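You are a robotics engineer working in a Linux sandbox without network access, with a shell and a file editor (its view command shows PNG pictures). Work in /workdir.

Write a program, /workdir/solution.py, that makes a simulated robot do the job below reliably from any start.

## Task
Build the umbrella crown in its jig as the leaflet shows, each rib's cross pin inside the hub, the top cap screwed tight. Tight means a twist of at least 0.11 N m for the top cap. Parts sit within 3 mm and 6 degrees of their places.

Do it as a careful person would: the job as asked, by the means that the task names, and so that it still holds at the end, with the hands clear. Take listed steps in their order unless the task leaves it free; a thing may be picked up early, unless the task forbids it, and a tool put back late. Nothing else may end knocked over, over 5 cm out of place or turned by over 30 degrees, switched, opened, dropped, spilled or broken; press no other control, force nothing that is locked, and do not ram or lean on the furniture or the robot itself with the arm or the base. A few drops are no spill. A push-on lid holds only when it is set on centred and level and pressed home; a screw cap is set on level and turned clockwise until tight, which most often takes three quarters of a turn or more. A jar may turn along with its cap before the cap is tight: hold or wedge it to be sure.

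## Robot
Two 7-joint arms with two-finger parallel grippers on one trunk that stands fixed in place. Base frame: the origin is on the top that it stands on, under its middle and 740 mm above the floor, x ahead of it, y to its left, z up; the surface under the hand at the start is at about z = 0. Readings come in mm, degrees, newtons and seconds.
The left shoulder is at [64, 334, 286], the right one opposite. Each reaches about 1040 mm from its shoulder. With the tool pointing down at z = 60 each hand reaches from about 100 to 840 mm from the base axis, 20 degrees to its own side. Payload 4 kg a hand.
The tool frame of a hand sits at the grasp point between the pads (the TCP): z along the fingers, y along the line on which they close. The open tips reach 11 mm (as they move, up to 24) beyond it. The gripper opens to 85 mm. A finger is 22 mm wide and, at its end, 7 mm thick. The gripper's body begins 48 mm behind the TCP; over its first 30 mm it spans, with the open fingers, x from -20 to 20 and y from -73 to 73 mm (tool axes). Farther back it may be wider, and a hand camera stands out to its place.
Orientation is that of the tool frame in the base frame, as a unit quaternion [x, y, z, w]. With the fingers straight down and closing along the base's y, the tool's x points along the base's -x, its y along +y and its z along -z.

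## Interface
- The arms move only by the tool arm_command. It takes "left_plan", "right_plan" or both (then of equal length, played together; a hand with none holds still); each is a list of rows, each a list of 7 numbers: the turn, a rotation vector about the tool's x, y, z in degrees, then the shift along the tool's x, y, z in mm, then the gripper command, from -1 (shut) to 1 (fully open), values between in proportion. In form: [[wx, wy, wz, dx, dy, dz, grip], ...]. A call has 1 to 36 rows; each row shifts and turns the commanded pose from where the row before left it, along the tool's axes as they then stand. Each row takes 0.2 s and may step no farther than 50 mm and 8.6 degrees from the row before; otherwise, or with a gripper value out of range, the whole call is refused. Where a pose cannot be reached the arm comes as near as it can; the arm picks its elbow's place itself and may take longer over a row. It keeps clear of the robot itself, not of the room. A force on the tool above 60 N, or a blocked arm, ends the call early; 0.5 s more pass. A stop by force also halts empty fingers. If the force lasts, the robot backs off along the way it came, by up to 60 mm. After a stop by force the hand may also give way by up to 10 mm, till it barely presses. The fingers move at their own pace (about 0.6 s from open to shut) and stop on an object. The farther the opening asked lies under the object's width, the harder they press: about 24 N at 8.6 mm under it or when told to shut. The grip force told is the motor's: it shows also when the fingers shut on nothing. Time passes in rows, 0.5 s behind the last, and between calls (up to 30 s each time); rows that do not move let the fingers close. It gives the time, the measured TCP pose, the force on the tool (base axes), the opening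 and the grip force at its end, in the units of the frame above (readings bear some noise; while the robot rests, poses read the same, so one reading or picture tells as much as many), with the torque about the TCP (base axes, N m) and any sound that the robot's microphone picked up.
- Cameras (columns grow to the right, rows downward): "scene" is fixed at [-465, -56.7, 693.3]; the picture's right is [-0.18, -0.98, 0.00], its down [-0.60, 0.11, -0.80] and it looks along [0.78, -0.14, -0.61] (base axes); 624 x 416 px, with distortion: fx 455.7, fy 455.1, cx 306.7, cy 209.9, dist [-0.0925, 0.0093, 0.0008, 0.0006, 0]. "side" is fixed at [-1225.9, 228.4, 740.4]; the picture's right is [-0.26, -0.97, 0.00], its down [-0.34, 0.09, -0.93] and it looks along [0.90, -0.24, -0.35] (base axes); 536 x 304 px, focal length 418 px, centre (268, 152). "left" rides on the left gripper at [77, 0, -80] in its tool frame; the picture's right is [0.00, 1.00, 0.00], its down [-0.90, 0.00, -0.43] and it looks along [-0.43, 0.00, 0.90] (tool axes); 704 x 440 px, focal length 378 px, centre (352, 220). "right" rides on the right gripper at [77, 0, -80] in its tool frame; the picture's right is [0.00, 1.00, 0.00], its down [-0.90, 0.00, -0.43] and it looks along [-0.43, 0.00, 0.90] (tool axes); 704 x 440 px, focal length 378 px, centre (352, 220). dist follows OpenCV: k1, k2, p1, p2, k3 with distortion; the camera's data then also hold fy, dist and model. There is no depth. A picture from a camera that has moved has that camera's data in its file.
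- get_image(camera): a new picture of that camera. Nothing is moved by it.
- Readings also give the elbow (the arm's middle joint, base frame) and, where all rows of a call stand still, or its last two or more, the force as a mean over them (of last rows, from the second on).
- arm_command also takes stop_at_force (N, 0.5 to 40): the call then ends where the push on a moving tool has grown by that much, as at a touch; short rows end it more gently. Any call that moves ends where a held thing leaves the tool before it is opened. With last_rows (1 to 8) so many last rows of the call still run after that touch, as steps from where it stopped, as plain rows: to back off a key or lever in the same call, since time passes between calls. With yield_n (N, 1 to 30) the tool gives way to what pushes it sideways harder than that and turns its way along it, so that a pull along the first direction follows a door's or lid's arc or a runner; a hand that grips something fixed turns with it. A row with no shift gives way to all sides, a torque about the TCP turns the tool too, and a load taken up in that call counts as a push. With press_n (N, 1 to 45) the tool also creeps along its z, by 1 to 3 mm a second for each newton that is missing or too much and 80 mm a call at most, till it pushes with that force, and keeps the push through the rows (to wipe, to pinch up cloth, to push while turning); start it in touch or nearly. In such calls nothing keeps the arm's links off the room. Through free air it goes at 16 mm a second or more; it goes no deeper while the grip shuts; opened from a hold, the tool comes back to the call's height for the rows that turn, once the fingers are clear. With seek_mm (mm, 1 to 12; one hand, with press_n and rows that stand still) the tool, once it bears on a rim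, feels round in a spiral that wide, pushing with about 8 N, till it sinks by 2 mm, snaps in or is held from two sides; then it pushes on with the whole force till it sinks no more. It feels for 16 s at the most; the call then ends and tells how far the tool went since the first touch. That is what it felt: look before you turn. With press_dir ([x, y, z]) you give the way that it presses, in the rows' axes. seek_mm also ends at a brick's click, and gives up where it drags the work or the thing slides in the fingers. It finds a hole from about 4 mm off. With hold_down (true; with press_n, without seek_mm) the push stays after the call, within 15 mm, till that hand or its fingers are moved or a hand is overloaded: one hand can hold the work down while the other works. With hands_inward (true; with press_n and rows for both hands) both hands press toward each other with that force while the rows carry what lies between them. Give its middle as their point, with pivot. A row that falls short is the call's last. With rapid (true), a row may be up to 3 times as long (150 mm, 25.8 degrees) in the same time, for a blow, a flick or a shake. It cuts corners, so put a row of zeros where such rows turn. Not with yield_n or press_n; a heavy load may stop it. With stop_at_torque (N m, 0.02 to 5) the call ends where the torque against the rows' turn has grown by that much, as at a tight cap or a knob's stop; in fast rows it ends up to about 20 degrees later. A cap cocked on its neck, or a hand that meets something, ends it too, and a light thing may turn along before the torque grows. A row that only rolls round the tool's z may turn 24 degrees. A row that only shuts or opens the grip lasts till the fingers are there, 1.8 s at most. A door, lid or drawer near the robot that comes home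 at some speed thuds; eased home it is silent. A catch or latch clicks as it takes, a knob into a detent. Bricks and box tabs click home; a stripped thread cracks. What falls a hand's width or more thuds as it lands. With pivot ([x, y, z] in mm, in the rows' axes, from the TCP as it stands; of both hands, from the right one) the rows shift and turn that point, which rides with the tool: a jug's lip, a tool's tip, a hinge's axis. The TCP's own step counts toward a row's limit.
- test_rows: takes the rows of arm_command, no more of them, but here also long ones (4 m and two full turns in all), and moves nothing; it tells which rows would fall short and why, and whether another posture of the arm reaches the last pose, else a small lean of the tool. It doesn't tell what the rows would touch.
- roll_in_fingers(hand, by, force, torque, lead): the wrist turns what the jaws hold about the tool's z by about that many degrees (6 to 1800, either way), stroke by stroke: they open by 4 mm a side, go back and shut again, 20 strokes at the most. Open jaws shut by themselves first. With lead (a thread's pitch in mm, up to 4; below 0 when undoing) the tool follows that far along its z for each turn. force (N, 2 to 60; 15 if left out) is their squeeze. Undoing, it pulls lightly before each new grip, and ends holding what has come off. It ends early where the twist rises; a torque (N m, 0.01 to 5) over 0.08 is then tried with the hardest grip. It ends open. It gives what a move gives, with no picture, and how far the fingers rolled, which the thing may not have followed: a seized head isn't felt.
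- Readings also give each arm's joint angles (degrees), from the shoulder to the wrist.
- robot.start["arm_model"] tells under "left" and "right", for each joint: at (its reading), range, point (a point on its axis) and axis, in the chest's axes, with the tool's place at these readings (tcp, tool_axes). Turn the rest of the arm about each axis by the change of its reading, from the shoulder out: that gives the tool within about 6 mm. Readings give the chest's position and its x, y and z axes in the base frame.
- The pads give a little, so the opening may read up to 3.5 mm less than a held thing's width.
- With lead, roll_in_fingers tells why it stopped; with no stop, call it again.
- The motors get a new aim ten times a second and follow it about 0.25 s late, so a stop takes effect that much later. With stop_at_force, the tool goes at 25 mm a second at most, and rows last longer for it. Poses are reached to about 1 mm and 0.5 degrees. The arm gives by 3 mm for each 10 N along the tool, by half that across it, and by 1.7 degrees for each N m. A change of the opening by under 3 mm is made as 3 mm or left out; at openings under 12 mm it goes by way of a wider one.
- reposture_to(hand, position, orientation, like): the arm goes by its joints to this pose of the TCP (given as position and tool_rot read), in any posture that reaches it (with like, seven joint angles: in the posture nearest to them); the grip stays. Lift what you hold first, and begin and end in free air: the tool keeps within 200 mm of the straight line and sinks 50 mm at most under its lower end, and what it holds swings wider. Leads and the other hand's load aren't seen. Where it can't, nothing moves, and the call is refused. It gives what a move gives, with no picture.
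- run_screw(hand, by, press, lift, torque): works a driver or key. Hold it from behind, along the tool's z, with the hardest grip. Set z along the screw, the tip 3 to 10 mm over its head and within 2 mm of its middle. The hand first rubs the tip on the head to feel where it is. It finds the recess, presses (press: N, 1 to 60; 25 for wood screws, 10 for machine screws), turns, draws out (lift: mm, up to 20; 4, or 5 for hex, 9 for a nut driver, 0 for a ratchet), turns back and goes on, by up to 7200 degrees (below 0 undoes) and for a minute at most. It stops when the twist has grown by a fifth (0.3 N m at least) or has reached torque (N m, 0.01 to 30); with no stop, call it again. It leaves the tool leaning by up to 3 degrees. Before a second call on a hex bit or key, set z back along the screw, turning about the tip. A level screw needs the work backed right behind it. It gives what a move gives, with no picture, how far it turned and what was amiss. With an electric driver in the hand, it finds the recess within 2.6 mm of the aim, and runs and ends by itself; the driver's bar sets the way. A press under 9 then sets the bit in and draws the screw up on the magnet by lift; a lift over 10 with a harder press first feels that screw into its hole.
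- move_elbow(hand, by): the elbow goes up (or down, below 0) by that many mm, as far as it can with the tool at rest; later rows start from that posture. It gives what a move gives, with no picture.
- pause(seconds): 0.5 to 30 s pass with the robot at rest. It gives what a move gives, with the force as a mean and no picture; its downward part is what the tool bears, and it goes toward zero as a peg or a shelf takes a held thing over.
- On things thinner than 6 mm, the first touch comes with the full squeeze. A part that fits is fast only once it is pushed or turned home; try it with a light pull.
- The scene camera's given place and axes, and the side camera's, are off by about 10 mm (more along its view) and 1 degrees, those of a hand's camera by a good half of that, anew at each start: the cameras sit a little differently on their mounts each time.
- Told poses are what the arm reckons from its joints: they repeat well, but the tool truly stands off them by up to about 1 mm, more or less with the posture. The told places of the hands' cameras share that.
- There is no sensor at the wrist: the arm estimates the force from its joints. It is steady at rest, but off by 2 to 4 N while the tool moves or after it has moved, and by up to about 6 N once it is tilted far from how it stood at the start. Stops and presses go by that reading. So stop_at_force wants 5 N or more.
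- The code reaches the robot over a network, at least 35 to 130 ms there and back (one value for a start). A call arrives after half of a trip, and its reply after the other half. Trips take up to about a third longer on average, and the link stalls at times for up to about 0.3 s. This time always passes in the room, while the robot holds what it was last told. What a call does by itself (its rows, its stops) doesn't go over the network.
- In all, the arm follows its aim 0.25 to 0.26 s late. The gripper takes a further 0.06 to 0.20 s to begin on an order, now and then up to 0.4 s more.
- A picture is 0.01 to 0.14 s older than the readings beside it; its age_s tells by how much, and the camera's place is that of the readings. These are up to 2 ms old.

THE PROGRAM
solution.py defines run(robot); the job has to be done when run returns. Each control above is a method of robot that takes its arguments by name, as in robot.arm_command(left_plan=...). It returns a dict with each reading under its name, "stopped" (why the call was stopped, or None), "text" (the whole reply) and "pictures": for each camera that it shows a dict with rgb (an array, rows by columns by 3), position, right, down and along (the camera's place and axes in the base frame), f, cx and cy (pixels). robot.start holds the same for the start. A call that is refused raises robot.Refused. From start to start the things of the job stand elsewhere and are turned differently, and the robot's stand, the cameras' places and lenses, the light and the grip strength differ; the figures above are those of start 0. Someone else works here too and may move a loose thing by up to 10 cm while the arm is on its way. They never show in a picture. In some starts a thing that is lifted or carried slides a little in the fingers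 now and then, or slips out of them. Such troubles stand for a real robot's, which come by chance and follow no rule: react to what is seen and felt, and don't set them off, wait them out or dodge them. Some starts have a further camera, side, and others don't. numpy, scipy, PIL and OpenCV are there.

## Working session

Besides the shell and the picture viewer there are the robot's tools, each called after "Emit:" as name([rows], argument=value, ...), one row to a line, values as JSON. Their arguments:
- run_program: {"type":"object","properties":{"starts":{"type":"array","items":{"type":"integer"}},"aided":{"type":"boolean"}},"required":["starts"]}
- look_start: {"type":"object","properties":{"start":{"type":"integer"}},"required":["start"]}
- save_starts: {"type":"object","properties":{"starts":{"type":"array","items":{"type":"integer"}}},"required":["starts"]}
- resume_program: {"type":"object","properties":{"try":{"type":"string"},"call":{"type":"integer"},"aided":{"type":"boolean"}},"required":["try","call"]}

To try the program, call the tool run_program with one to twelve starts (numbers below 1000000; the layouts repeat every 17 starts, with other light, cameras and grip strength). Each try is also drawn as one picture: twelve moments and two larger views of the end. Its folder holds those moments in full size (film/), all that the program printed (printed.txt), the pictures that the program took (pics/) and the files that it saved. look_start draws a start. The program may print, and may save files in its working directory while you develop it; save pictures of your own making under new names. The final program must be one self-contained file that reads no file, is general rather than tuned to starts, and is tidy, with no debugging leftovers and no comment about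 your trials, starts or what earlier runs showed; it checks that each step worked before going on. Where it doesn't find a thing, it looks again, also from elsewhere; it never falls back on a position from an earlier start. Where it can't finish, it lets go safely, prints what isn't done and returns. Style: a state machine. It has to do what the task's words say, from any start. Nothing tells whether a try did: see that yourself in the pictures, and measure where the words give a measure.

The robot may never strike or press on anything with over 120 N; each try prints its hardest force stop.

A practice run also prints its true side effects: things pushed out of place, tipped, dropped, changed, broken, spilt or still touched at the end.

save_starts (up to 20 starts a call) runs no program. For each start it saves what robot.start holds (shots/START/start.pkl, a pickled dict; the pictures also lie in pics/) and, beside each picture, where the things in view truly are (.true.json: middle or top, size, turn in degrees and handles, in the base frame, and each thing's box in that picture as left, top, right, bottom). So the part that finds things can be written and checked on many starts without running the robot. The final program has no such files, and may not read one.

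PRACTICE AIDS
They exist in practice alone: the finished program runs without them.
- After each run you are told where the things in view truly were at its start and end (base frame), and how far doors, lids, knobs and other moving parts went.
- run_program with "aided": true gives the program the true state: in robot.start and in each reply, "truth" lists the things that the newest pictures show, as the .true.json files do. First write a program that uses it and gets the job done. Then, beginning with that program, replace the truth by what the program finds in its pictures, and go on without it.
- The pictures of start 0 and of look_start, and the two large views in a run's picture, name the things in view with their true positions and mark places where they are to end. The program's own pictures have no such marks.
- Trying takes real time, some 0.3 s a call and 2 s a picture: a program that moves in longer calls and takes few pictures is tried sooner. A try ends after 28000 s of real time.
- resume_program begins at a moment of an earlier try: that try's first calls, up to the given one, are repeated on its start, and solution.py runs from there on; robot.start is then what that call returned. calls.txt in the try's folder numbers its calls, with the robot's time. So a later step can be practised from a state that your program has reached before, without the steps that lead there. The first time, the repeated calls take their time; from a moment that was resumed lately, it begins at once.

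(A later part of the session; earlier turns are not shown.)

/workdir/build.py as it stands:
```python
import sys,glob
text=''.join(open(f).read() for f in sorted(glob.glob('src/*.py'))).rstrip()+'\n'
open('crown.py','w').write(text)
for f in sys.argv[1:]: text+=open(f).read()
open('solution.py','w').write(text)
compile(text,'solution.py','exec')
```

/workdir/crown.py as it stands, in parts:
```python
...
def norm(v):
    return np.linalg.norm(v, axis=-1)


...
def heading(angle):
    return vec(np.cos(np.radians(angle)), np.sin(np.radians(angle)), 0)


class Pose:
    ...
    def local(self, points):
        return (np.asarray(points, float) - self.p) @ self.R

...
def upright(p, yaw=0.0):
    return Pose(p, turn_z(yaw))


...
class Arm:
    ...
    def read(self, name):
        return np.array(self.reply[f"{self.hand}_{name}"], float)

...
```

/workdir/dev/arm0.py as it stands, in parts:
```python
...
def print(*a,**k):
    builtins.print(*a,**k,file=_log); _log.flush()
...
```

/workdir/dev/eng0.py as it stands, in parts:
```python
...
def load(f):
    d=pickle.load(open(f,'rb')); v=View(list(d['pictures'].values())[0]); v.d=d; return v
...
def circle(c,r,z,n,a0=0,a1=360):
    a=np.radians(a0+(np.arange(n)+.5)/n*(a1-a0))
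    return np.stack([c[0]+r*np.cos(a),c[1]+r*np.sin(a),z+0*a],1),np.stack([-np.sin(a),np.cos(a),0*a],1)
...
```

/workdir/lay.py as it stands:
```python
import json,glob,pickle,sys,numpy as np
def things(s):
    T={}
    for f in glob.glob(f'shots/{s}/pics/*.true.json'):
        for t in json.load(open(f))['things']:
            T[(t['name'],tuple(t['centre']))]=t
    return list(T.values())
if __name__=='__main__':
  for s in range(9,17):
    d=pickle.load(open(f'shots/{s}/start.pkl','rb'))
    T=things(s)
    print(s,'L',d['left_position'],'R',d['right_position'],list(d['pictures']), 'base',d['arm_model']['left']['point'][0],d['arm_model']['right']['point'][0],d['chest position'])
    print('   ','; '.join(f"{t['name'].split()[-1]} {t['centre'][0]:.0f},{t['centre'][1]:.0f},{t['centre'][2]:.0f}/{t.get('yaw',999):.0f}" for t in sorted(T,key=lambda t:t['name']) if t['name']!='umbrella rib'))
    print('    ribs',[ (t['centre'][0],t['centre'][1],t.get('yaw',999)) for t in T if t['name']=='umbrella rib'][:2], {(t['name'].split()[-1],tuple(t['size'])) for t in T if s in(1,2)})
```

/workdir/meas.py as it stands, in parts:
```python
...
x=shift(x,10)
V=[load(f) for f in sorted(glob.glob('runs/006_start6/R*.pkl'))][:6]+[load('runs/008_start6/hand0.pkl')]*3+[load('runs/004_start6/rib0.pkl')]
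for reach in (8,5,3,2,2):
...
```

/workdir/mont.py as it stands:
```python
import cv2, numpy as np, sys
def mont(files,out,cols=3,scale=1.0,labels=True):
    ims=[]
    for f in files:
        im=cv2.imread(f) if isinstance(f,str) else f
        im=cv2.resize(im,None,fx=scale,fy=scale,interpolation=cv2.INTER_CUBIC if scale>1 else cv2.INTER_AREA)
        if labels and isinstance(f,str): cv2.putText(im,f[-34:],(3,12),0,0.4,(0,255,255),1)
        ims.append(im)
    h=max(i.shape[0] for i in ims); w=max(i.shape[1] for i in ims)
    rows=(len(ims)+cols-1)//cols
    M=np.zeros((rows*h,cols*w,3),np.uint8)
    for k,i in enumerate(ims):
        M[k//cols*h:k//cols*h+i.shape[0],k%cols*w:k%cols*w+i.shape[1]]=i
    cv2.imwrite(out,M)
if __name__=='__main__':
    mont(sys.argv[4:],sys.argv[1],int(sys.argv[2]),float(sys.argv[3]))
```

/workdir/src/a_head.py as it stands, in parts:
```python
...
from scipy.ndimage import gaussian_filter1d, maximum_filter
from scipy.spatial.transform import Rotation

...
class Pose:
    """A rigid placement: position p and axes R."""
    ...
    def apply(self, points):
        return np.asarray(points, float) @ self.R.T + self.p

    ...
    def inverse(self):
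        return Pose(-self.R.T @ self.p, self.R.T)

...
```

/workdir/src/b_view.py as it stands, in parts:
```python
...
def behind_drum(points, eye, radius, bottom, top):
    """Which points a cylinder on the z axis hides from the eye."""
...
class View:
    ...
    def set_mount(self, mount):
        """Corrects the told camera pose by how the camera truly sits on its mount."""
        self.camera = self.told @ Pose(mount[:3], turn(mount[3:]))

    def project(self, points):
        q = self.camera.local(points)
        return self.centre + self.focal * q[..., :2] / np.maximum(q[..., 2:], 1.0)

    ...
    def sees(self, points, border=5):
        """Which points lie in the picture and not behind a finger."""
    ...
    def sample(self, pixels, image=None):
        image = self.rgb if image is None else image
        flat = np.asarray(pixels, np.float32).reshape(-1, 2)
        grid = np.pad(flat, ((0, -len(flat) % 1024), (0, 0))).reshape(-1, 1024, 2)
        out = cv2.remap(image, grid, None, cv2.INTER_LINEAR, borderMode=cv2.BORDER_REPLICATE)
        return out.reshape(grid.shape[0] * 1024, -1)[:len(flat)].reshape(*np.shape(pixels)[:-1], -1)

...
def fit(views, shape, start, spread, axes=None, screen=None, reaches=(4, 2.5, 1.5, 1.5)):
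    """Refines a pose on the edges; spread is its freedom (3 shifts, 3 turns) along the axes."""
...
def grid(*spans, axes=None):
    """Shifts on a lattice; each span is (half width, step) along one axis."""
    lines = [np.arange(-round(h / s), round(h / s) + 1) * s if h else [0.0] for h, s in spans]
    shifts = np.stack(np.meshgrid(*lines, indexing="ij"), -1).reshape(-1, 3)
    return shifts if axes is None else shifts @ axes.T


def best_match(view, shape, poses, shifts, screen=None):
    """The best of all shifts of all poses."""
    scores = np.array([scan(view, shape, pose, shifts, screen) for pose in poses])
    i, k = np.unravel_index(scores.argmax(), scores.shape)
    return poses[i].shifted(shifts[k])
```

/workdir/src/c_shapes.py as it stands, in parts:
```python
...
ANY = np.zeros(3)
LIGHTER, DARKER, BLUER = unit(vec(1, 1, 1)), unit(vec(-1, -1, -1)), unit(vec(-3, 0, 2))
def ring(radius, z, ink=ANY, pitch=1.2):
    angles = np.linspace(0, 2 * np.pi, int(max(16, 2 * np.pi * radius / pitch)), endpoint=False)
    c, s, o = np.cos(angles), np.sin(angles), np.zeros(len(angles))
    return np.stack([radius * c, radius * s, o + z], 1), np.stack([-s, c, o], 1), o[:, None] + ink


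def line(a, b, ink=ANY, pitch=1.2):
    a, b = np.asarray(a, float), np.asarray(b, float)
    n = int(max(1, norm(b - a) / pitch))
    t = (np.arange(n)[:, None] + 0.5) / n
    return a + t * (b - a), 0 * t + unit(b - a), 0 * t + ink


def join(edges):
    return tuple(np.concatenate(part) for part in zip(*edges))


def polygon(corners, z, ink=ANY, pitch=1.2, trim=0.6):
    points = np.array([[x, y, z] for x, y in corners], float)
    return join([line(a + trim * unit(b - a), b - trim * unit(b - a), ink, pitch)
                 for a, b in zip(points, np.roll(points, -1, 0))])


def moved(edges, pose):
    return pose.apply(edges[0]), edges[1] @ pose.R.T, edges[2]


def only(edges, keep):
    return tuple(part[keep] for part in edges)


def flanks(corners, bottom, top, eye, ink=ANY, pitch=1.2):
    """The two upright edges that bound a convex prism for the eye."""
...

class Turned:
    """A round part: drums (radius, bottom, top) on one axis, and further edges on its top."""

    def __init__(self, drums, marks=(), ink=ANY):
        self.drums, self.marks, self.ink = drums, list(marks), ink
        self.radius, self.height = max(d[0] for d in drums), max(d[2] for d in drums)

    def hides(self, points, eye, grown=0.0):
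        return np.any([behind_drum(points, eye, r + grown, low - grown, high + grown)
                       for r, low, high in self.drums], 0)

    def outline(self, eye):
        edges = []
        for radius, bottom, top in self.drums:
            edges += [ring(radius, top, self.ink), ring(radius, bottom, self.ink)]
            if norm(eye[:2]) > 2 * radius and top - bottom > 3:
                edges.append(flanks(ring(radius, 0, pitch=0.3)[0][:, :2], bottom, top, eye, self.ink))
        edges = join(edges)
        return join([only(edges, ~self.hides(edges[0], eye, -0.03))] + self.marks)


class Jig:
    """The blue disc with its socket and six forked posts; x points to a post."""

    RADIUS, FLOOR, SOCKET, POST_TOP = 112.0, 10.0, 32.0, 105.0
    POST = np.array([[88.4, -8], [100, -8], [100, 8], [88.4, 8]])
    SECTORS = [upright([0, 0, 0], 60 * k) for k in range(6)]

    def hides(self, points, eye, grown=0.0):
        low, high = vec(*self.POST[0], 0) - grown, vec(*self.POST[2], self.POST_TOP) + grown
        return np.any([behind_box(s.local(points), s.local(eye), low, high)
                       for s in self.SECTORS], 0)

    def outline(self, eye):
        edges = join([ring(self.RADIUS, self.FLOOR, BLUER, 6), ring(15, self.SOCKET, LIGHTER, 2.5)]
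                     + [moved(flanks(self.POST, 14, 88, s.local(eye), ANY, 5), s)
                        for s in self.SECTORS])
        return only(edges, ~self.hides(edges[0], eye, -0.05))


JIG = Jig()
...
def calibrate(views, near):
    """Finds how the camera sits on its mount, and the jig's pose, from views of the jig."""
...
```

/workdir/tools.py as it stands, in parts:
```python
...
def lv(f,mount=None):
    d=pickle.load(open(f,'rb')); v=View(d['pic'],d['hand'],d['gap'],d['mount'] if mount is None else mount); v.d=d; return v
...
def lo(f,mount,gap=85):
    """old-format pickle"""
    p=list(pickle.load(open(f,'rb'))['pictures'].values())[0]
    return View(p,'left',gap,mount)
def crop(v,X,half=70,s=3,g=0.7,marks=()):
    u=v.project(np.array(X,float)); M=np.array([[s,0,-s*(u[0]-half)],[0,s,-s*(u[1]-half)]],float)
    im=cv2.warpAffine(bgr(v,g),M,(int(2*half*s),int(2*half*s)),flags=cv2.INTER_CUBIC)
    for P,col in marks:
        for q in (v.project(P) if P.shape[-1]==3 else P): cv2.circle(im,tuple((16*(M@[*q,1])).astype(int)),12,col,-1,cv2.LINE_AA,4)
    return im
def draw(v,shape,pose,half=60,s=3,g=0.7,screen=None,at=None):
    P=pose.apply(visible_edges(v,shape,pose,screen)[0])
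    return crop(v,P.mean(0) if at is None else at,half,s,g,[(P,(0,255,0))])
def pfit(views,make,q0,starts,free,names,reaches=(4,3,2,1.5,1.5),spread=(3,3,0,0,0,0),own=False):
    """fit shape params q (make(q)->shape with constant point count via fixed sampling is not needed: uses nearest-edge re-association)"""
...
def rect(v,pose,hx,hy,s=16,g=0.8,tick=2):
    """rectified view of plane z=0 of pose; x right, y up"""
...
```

View /workdir/v/a.png

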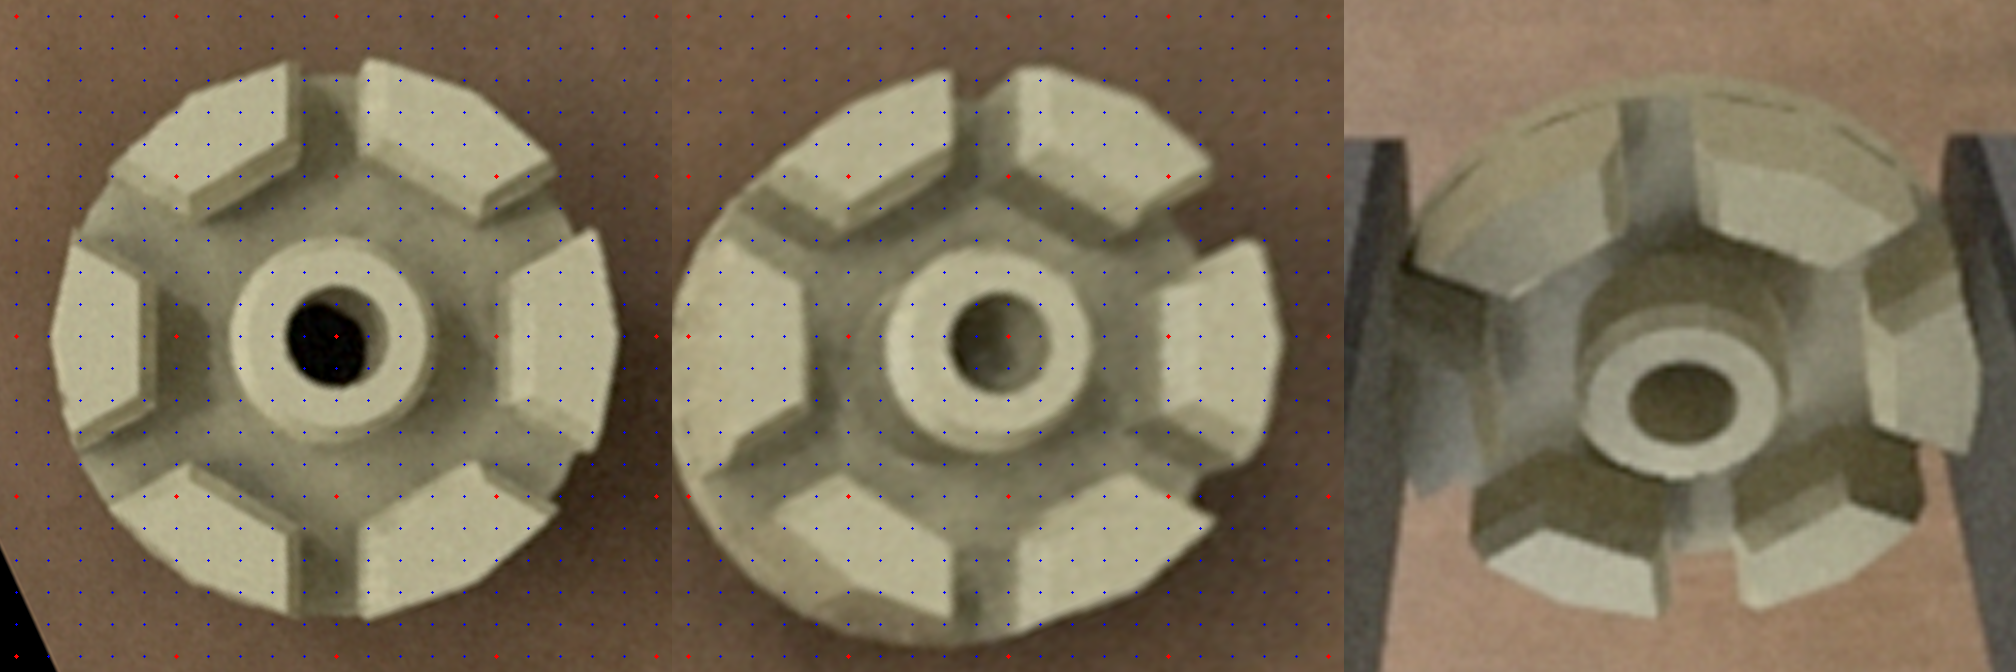

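```bash
cd /workdir && python3 -c "
from tools import *
import lay
m=np.load('v/m6.npy')
R=sorted([t for t in lay.things(6) if t['name']=='umbrella rib' and t['centre'][1]<650],key=lambda t:t['centre'][0])
print([(t['centre'],t['yaw'],t['size']) for t in R][:6])
ims=[]
for i in range(3):
    v=lo(f'runs/004_start6/rib{i}.pkl',m)
    t=min(R,key=lambda t:norm(v.project(np.array(t['centre']))-[352,200]))
    p=upright([*t['centre'][:2],16.5],t['yaw']); print(p.local(v.camera.p))
    ims.append(rect(v,p,62,11,14))
cv2.imwrite('v/a.png',np.vstack(ims))
T={t['name'].split()[-1]:t for t in lay.things(6) if t['centre'][1]<650}
ims=[]
for n in ('top','obl','side'):
    v=lo(f'runs/004_start6/shaft_{n}.pkl',m); print(v.camera.p-T['shaft']['centre']); ims.append(crop(v,np.array(T['shaft']['centre'])+[0,0,15],160,1.8))
cv2.imwrite('v/b.png',np.hstack(ims)); print(T['shaft'],T['stand'])
"
```

```text
[([178.0, -125.0, 15.0], -16.0, [113.0, 7.0, 6.0]), ([186.0, -96.0, 15.0], -15.0, [113.0, 7.0, 6.0]), ([194.0, -67.0, 15.0], -14.0, [113.0, 7.0, 6.0]), ([202.0, -38.0, 15.0], -15.0, [113.0, 7.0, 6.0]), ([210.0, -9.0, 15.0], -16.0, [113.0, 7.0, 6.0]), ([218.0, 20.0, 15.0], -14.0, [113.0, 7.0, 6.0])]
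[ 52.81 -31.43 207.41]
[ -4.74 -17.1  106.42]
[-62.55  -2.52 102.58]
[-10.49  -2.83 153.89]
[-69.5   -2.59 159.02]
[ -2.95 162.72  93.59]
{'name': 'umbrella shaft', 'centre': [293.0, 408.0, 65.0], 'size': [10.0, 9.0, 118.0], 'yaw': -125.0, 'tilt': 0, 'foot_top_z': [6.0, 124.0]} {'name': 'shaft stand', 'centre': [293.0, 408.0, 13.0], 'size': [48.0, 48.0, 26.0], 'yaw': -125.0, 'tilt': 0, 'foot_top_z': [0.0, 26.0]}
```

View /workdir/v/a.png

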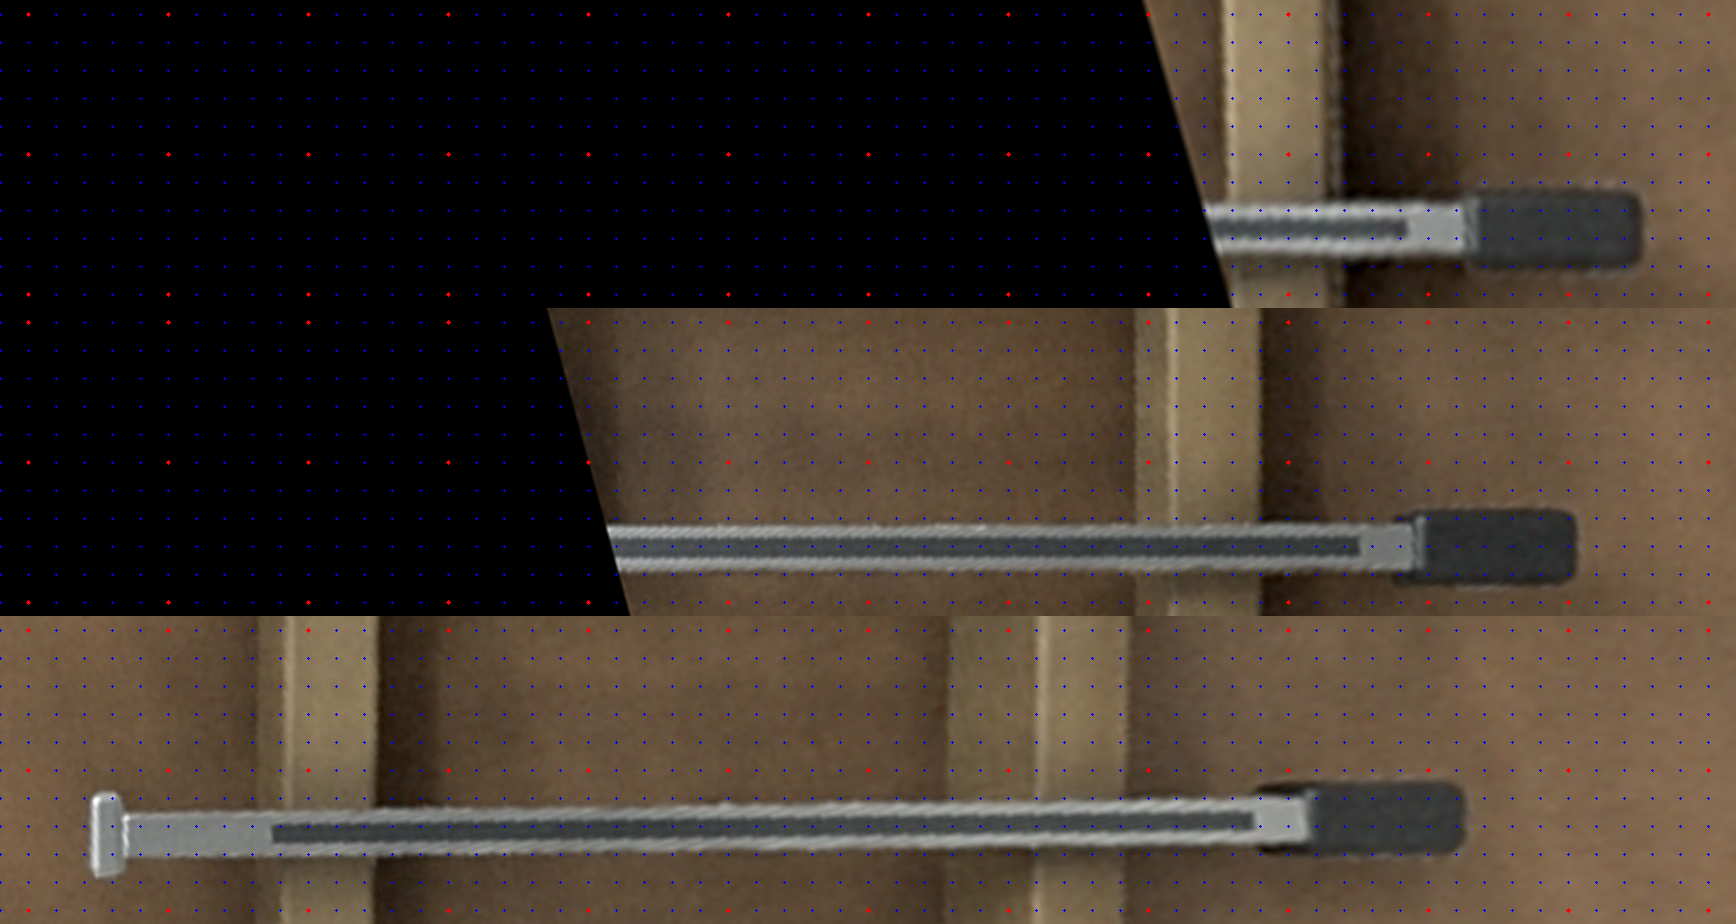

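View /workdir/v/b.png

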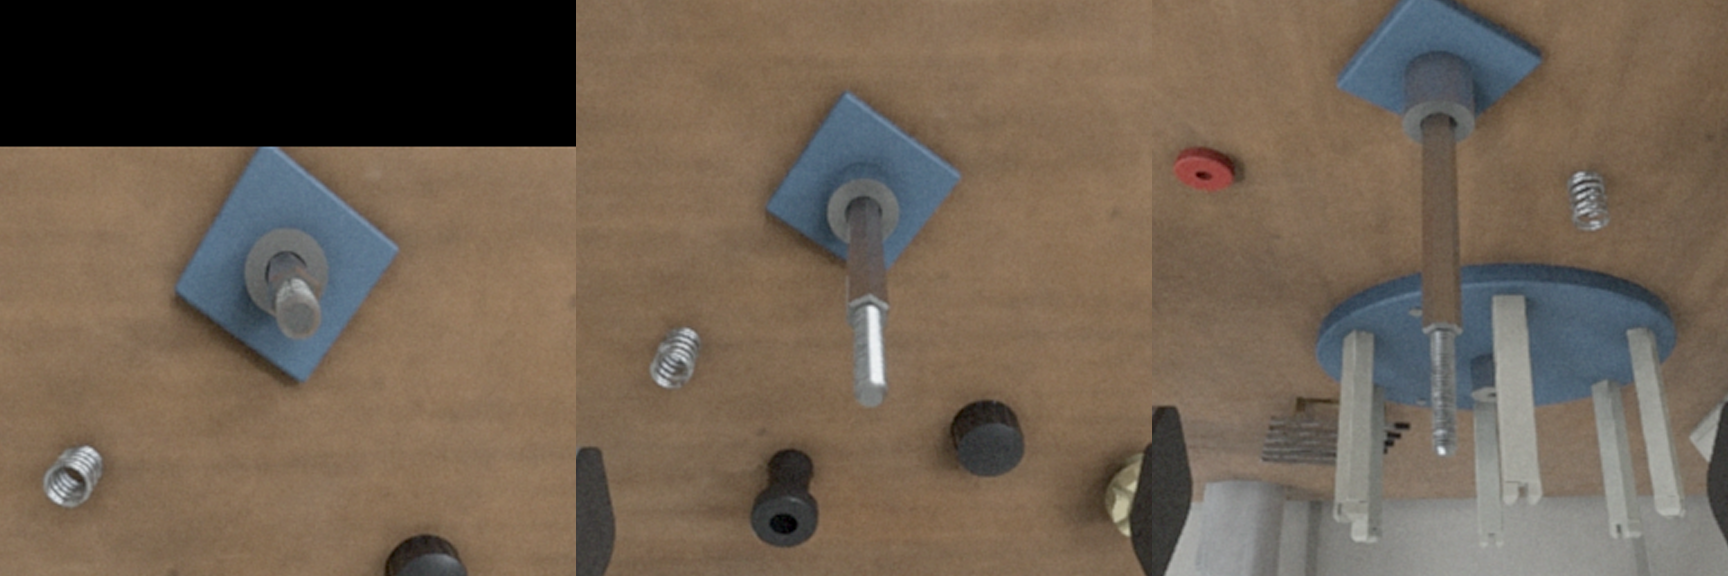

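```bash
cd /workdir && python3 - <<'E'
p='/workdir/src/c_shapes.py'; s=open(p).read()
a=s.index('class Turned:'); b=s.index('class Jig:')
s=s[:a]+'''def rectangle(x0, x1, half_width):
    return np.array([[x0, -half_width], [x1, -half_width], [x1, half_width], [x0, half_width]], float)


class Drum:
    """An upright cylinder."""

    def __init__(self, radius, bottom, top, ink=ANY):
        self.radius, self.bottom, self.top, self.ink = radius, bottom, top, ink
        self.rims = join([ring(radius, top, ink), ring(radius, bottom, ink)])
        self.corners = ring(radius, 0, pitch=0.3)[0][:, :2]

    def hides(self, points, eye, grown):
        return behind_drum(points, eye, self.radius + grown, self.bottom - grown, self.top + grown)

    def edges(self, eye):
        if norm(eye[:2]) < 2 * self.radius or self.top - self.bottom < 3:
            return self.rims
        return join([self.rims, flanks(self.corners, self.bottom, self.top, eye, self.ink)])


class Block:
    """A convex solid through outlines (corners, z), from the bottom up."""

    def __init__(self, *layers, yaw=0.0, ink=ANY, pitch=1.2):
        pose = upright([0, 0, 0], yaw)
        levels = [np.c_[corners, np.full(len(corners), z)] for corners, z in layers]
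        self.planes = ConvexHull(pose.apply(np.vstack(levels))).equations
        self.lines = moved(join([polygon(corners, z, ink, pitch) for corners, z in layers]
                                + [line(a, b, ANY, pitch) for low, high in zip(levels, levels[1:])
                                   for a, b in zip(low, high) if norm(b - a) > 2]), pose)

    def hides(self, points, eye, grown):
        normals, offsets = self.planes[:, :3], self.planes[:, 3] - grown
        rate = (eye - points) @ normals.T
        t = -(points @ normals.T + offsets) / np.where(np.abs(rate) < 1e-9, 1e-9, rate)
        enter, leave = np.where(rate < 0, t, 0).max(1), np.where(rate >= 0, t, 1).min(1)
        return leave > np.maximum(enter, 0)

    def edges(self, eye):
        return self.lines


class Shape:
    """Solids and further marks on them."""

    def __init__(self, *solids, marks=()):
        self.solids, self.marks = solids, list(marks)

    def hides(self, points, eye, grown=0.0):
        return np.any([solid.hides(points, eye, grown) for solid in self.solids], 0)

    def outline(self, eye):
        edges = join([solid.edges(eye) for solid in self.solids] + self.marks)
        return only(edges, ~self.hides(edges[0], eye, -0.02))


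'''+s[b:]
s=s.replace("POST = np.array([[88.4, -8], [100, -8], [100, 8], [88.4, 8]])","POST = rectangle(88.4, 100, 8)")
open(p,'w').write(s)
p='/workdir/src/a_head.py'; s=open(p).read()
s=s.replace("from scipy.spatial.transform","from scipy.spatial import ConvexHull\nfrom scipy.spatial.transform")
open(p,'w').write(s)
E
python3 build.py
cat > dev/o_dims.py <<'E'
import sys; sys.path.insert(0,'.')
from tools import *
import lay
T={t['name'].split()[-1]:t for t in lay.things(6) if t['centre'][1]<650}
m=np.load('v/m6.npy')
V=[lo(f,np.zeros(6)) for f in sorted(glob.glob('runs/006_start6/R*.pkl'))]
mr,f=calibrate(V,upright([329,152,0])); print(mr,f.pose.p,f.pose.yaw,f.support); np.save('v/m6r.npy',mr)
ims=[]
def hub(q):
    ri,w,ro,zt,rb,zb,bore,R,z0,z1,c,h,cb=q
    def blk(ri,w):
        a=np.pi/6-np.arcsin(w/ro); yi=(ri*.5-w)/np.cos(np.pi/6)
        return np.array([(ri,-yi),(ro*np.cos(a),-ro*np.sin(a)),(ro,0),(ro*np.cos(a),ro*np.sin(a)),(ri,yi)])
    return Shape(Drum(R,z0,z1),Drum(rb,z1,zb),*[Block((blk(ri,w),z1),(blk(ri,w),zt-h),(blk(ri+c,w+c),zt),yaw=30+60*k) for k in range(6)],marks=[ring(cb,zt),ring(bore,zt,DARKER)])
vs=[lo(f'runs/004_start6/hub_{k}.pkl',m) for k in('top','obl')]
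q=[11,2.15,17.8,20.6,6.3,19.6,3.2,18,10,13.5,.8,1.5,5.6]
st=[best_match(v,hub(q),[upright([418,525,0],-55)],grid((3,.2),(3,.2),(0,1))) for v in vs]
sh,ps=pfit(vs,hub,q,st,list(range(13)),'ri w ro zt rb zb bore R z0 z1 c h cb'.split(),(2,2,1.5,1.5),(3,3,0,0,0,5))
for v,p in zip(vs,ps): ims.append(draw(v,sh,p,75,4.4))
v=lo('runs/008_start6/hub_h.pkl',m,35.5)
p=v.tool@Pose([0,0,30],np.diag([1,-1,-1.]))
p=best_match(v,sh,[p@upright([0,0,0],y) for y in range(0,60,2)],grid((2,.4),(2,.4),(5,.5)))
f=fit([v],sh,p,[3,3,3,3,3,5]); print((v.tool.inverse()@f.pose).p,f.support,f.pose.tilt); ims.append(draw(v,sh,f.pose,75,4.4))
mont(ims,'v/a.png',3)
R=sorted([t for t in lay.things(6) if t['name']=='umbrella rib' and t['centre'][1]<650],key=lambda t:t['centre'][0])
ims=[]
for i in (1,2):
    v=lo(f'runs/004_start6/rib{i}.pkl',mr)
    t=min(R,key=lambda t:norm(v.project(np.array(t['centre']))-[352,200]))
    p=upright([*t['centre'][:2],16.5],t['yaw']); print(p.local(v.camera.p))
    ims.append(rect(v,p,62,9,14))
v=lo(f'runs/004_start6/rib2.pkl',mr); t=R[R.index(t)-2]; p=upright([*t['centre'][:2],16.5],t['yaw']); print(p.local(v.camera.p));ims.append(rect(v,p,62,9,14))
cv2.imwrite('v/b.png',np.vstack(ims))
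E
python3 dev/o_dims.py
```

```text
[ 3.18  0.03 -7.18 -0.33 -0.33  0.23] [329.46 154.59   0.  ] 30.08413742818658 0.8959569497031156
{'ri': 11.29, 'w': 2.09, 'ro': 17.58, 'zt': 21.26, 'rb': 6.45, 'zb': 19.97, 'bore': 3.16, 'R': 17.94, 'z0': 10.77, 'z1': 13.96, 'c': 1.02, 'h': 1.67, 'cb': 5.55} [([418.1, 525.4, 0.0], 0.72), ([417.4, 525.3, 0.0], 0.67)]
[ 1.29 -0.18 29.06] 0.6257053413430279 0.40188484611325503
[ -9.35 -11.3  118.78]
[-67.29 -28.04 115.02]
[-66.84  32.12 115.02]
```

View /workdir/v/a.png

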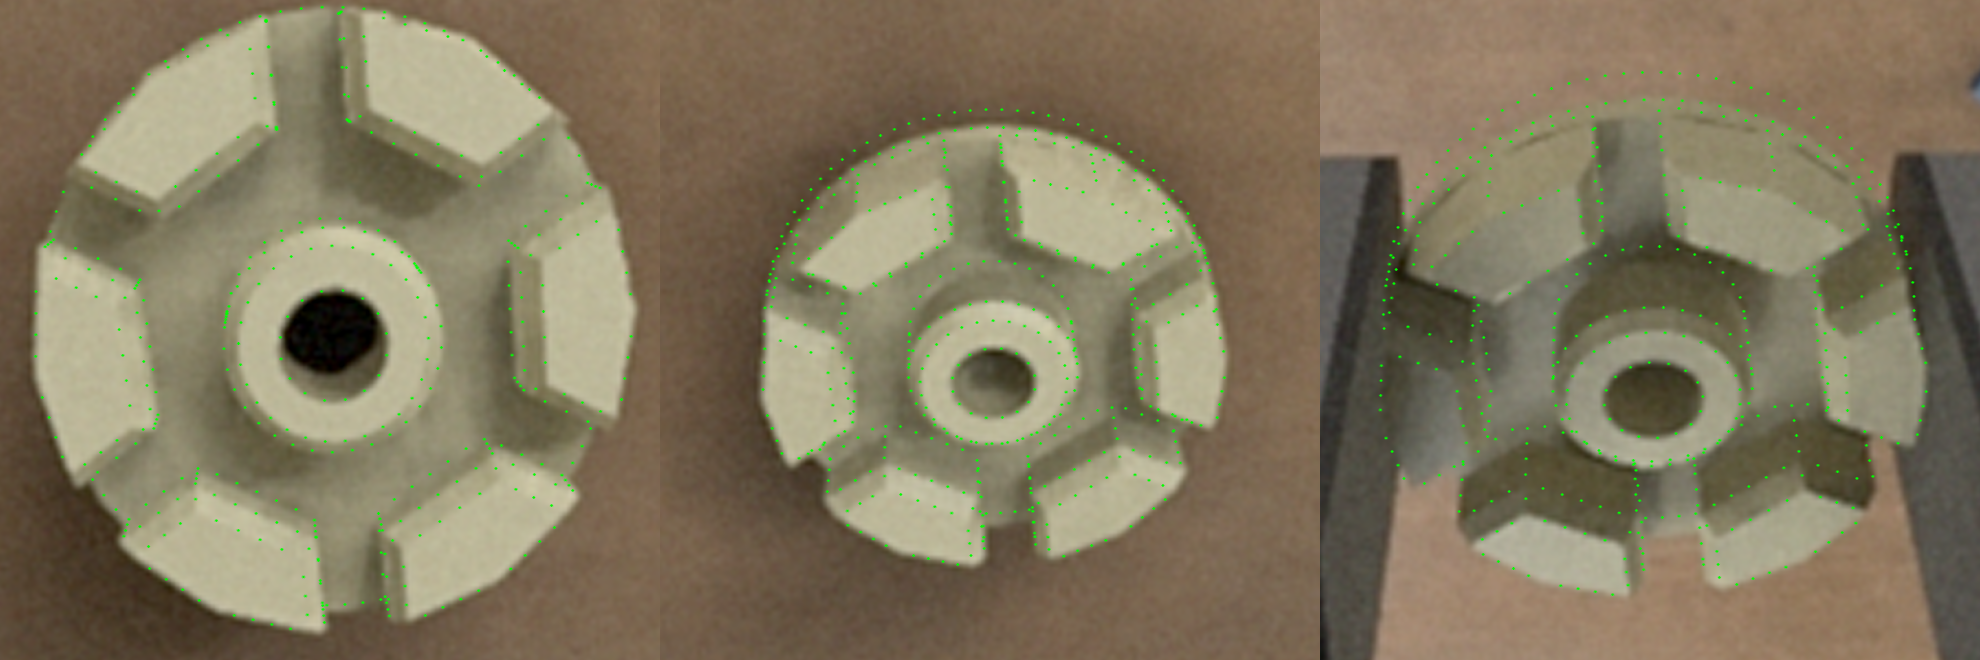

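View /workdir/v/b.png

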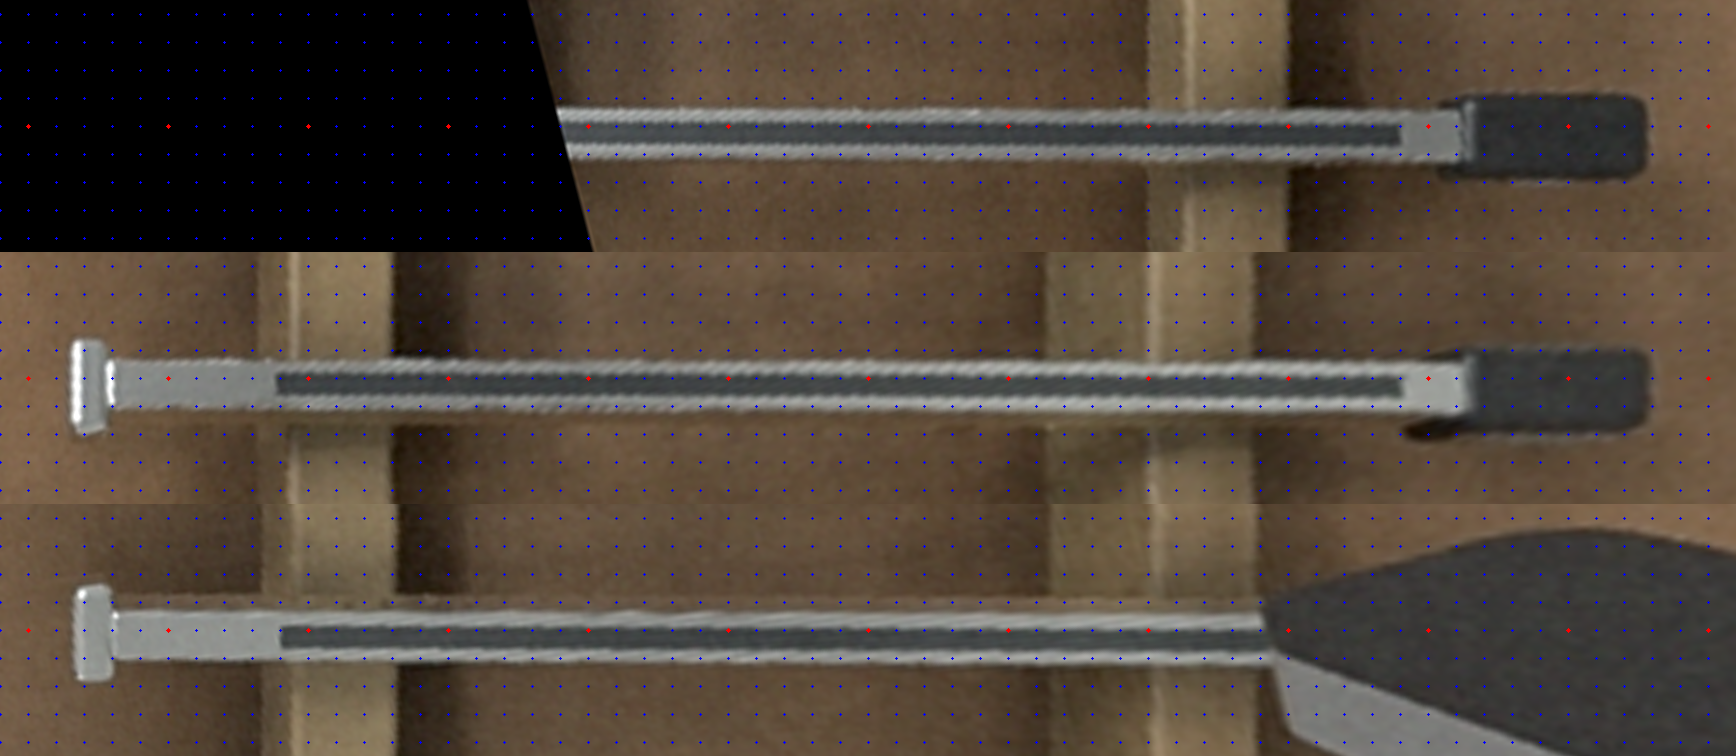

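```bash
cd /workdir && python3 - <<'E'
p='/workdir/src/c_shapes.py'; s=open(p).read()
a=s.index('class Jig:')
s=s[:a]+'''def hub_block(inner, half_slot, outer=17.65):
    """Outline of one of the blocks between the hub's slots."""
    corner = outer * heading(30 - np.degrees(np.arcsin(half_slot / outer)))[:2]
    y = (inner / 2 - half_slot) / np.cos(np.pi / 6)
    return np.array([[inner, -y], corner * [1, -1], [outer, 0], corner, [inner, y]])


HEXAGON = np.array([5.2 * heading(60 * k)[:2] for k in range(6)])
SQUARE = rectangle(-24, 24, 24)
STAND = Shape(Block((SQUARE, 0), (SQUARE, 6), ink=BLUER, pitch=2), Drum(11, 6, 26))
SHAFT = Shape(Block((HEXAGON, 0), (HEXAGON, 85), pitch=1.0), Drum(2.9, 85, 118))
RUNNER = Shape(Drum(12.75, 25, 32), Drum(8.5, 0, 25), Drum(9.4, 0, 1), marks=[ring(5.45, 32)])
SPRING = Shape(Drum(7.2, 0.3, 19.6))
HUB = Shape(Drum(9, 0, 13), Drum(17.9, 13, 15), Drum(6.4, 15, 19.7),
            *[Block((hub_block(11.2, 2.1), 15), (hub_block(11.2, 2.1), 19.4),
                    (hub_block(12.2, 3.1), 21), yaw=30 + 60 * k) for k in range(6)],
            marks=[ring(5.55, 21), ring(3.17, 21, DARKER, 0.5)])
PLATE = Shape(Drum(16.95, 0, 3.1), Drum(8.45, 3.1, 9), marks=[ring(3.2, 9, DARKER, 0.5)])
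WASHER = Shape(Drum(11, 0, 6), marks=[ring(3.2, 6, DARKER, 0.5)])
CAP = Shape(Drum(13.9, 0, 17.5))
RIB = Shape(Block((rectangle(43, 55.5, 2.9), 0), (rectangle(43, 55.5, 2.9), 5), ink=DARKER),
            marks=[polygon(rectangle(-54, 42.5, 1.75), 4.5, LIGHTER, 2.5, 0.3),
                   polygon(rectangle(-42.2, 38, 0.85), 4.5, DARKER, 2.5, 0.3),
                   polygon(rectangle(-56.7, -54.3, 3.3), 3, LIGHTER, 0.6, 0.3)])


'''+s[a:]
open(p,'w').write(s)
E
python3 build.py
cat >> tools.py <<'E'
import lay
def survey_sets():
    cals=pickle.load(open('v/cals.pkl','rb'))
    for r in sorted(glob.glob('runs/009*')+glob.glob('runs/010*'),key=lambda r:int(r.split('start')[1])%17):
        s=int(r.split('start')[1]); V=[lv(f) for f in sorted(glob.glob(r+'/v*.pkl'))]
        for v in V: v.set_mount(cals[r,v.hand][0])
        T=[t for t in lay.things(s%17) if t['centre'][1]<650]
        _,p,y=cals[r,'left']
        yield s,V,T,upright(p,y)
E
cat > dev/o_col.py <<'E'
import sys; sys.path.insert(0,'.')
from tools import *
rows={}; tiles={}
for s,V,T,J in survey_sets():
    for t in T:
        n=t['name'].split()[-1]
        if n in('leaflet','rest','shaft','rib'): continue
        c=np.array(t['centre']); 
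        if n=='stand': c=upright(c*[1,1,0],t['yaw']).apply([17,17,6])
        k=0
        for v in V[:12]:
            if v.sees(c[None],25)[0] and not JIG.hides(J.local(c[None]),J.local(v.camera.p),6)[0]:
                u=v.project(c); d=norm(c-v.camera.p); r=377/d
                off=np.array([[a,b] for a in(-1,0,1) for b in(-1,0,1)])*r*min(t['size'][0]*.25,4 if n=='stand' else 9)
                col=np.median(v.sample(u+off),0)
                bg=np.median(v.sample(v.project(c*[1,1,0]+ring(45,0)[0])),0)
                rows.setdefault(n,[]).append(np.r_[np.log((col+4)/(bg+4)),np.log((bg[[0,2]]+4)/(bg[1]+4)),bg[1]])
                k+=1
        if k==0: print('unseen',s,s%17,n,c)
for n,r in rows.items():
    r=np.array(r); f=np.c_[r[:,1],r[:,0]-r[:,1],r[:,2]-r[:,1]]
    print(n,len(r),'G,R-G,B-G',[np.percentile(f[:,i],[3,50,97]).round(2).tolist() for i in range(3)])
r=np.vstack(list(rows.values())); print('table',[np.percentile(r[:,i],[1,10,50,90,99]).round(2).tolist() for i in (3,4,5)])
E
python3 dev/o_col.py
```

```text
runner 64 G,R-G,B-G [[-1.6, -1.02, -0.54], [-0.3, -0.14, 0.03], [-0.05, 0.2, 0.33]]
spring 70 G,R-G,B-G [[-0.67, -0.03, 0.28], [-0.26, -0.21, -0.12], [0.13, 0.24, 0.3]]
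hub 73 G,R-G,B-G [[-0.24, 0.16, 0.55], [-0.24, -0.18, -0.06], [-0.34, 0.0, 0.07]]
plate 68 G,R-G,B-G [[-0.19, 0.08, 0.7], [-0.2, -0.01, 0.12], [-1.11, -0.7, -0.0]]
washer 67 G,R-G,B-G [[-0.54, -0.4, -0.29], [0.4, 0.55, 0.71], [0.04, 0.2, 0.25]]
cap 78 G,R-G,B-G [[-0.97, -0.77, -0.59], [-0.32, -0.29, -0.2], [0.15, 0.3, 0.36]]
stand 67 G,R-G,B-G [[-0.39, -0.27, -0.08], [-0.53, -0.43, -0.11], [0.15, 0.43, 0.53]]
table [[0.0, 0.17, 0.26, 0.33, 0.36], [-0.46, -0.38, -0.29, -0.17, 0.05], [60.17, 68.73, 88.69, 119.39, 142.92]]
```

```bash
cd /workdir && cat > dev/o_chart.py <<'E'
import sys; sys.path.insert(0,'.')
from tools import *
xs,ys=np.meshgrid(np.arange(900,-200,-3.),np.arange(850,-950,-3.),indexing='ij')
P=np.stack([xs,ys,0*xs],-1)
ims=[]
for s,V,T,J in survey_sets():
    if s%17 not in (0,2,5,6,10,14) or s in(0,10): continue
    best=np.full(xs.shape,1e9); im=np.zeros(xs.shape+(3,),np.uint8)
    for v in V[:8]:
        seen=v.sees(P); d=np.where(seen,norm(P-v.camera.p),1e9); k=d<best
        im[k]=v.sample(v.project(P))[k][:,::-1]; best=np.minimum(best,d)
    im=(255*(im/255.)**.7).astype(np.uint8)
    px=lambda p:(int((850-p[1])/3),int((900-p[0])/3))
    for t in T: cv2.circle(im,px(t['centre']),2,(0,255,0),-1)
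    for p in ((0,0),(62,332),(62,-332)): cv2.circle(im,px(p),16,(0,0,255),1)
    cv2.putText(im,str(s%17),(5,20),0,.7,(0,255,255),2); ims.append(im)
mont(ims,'v/a.png',3)
E
python3 dev/o_chart.py
```

```text
(no output)
```

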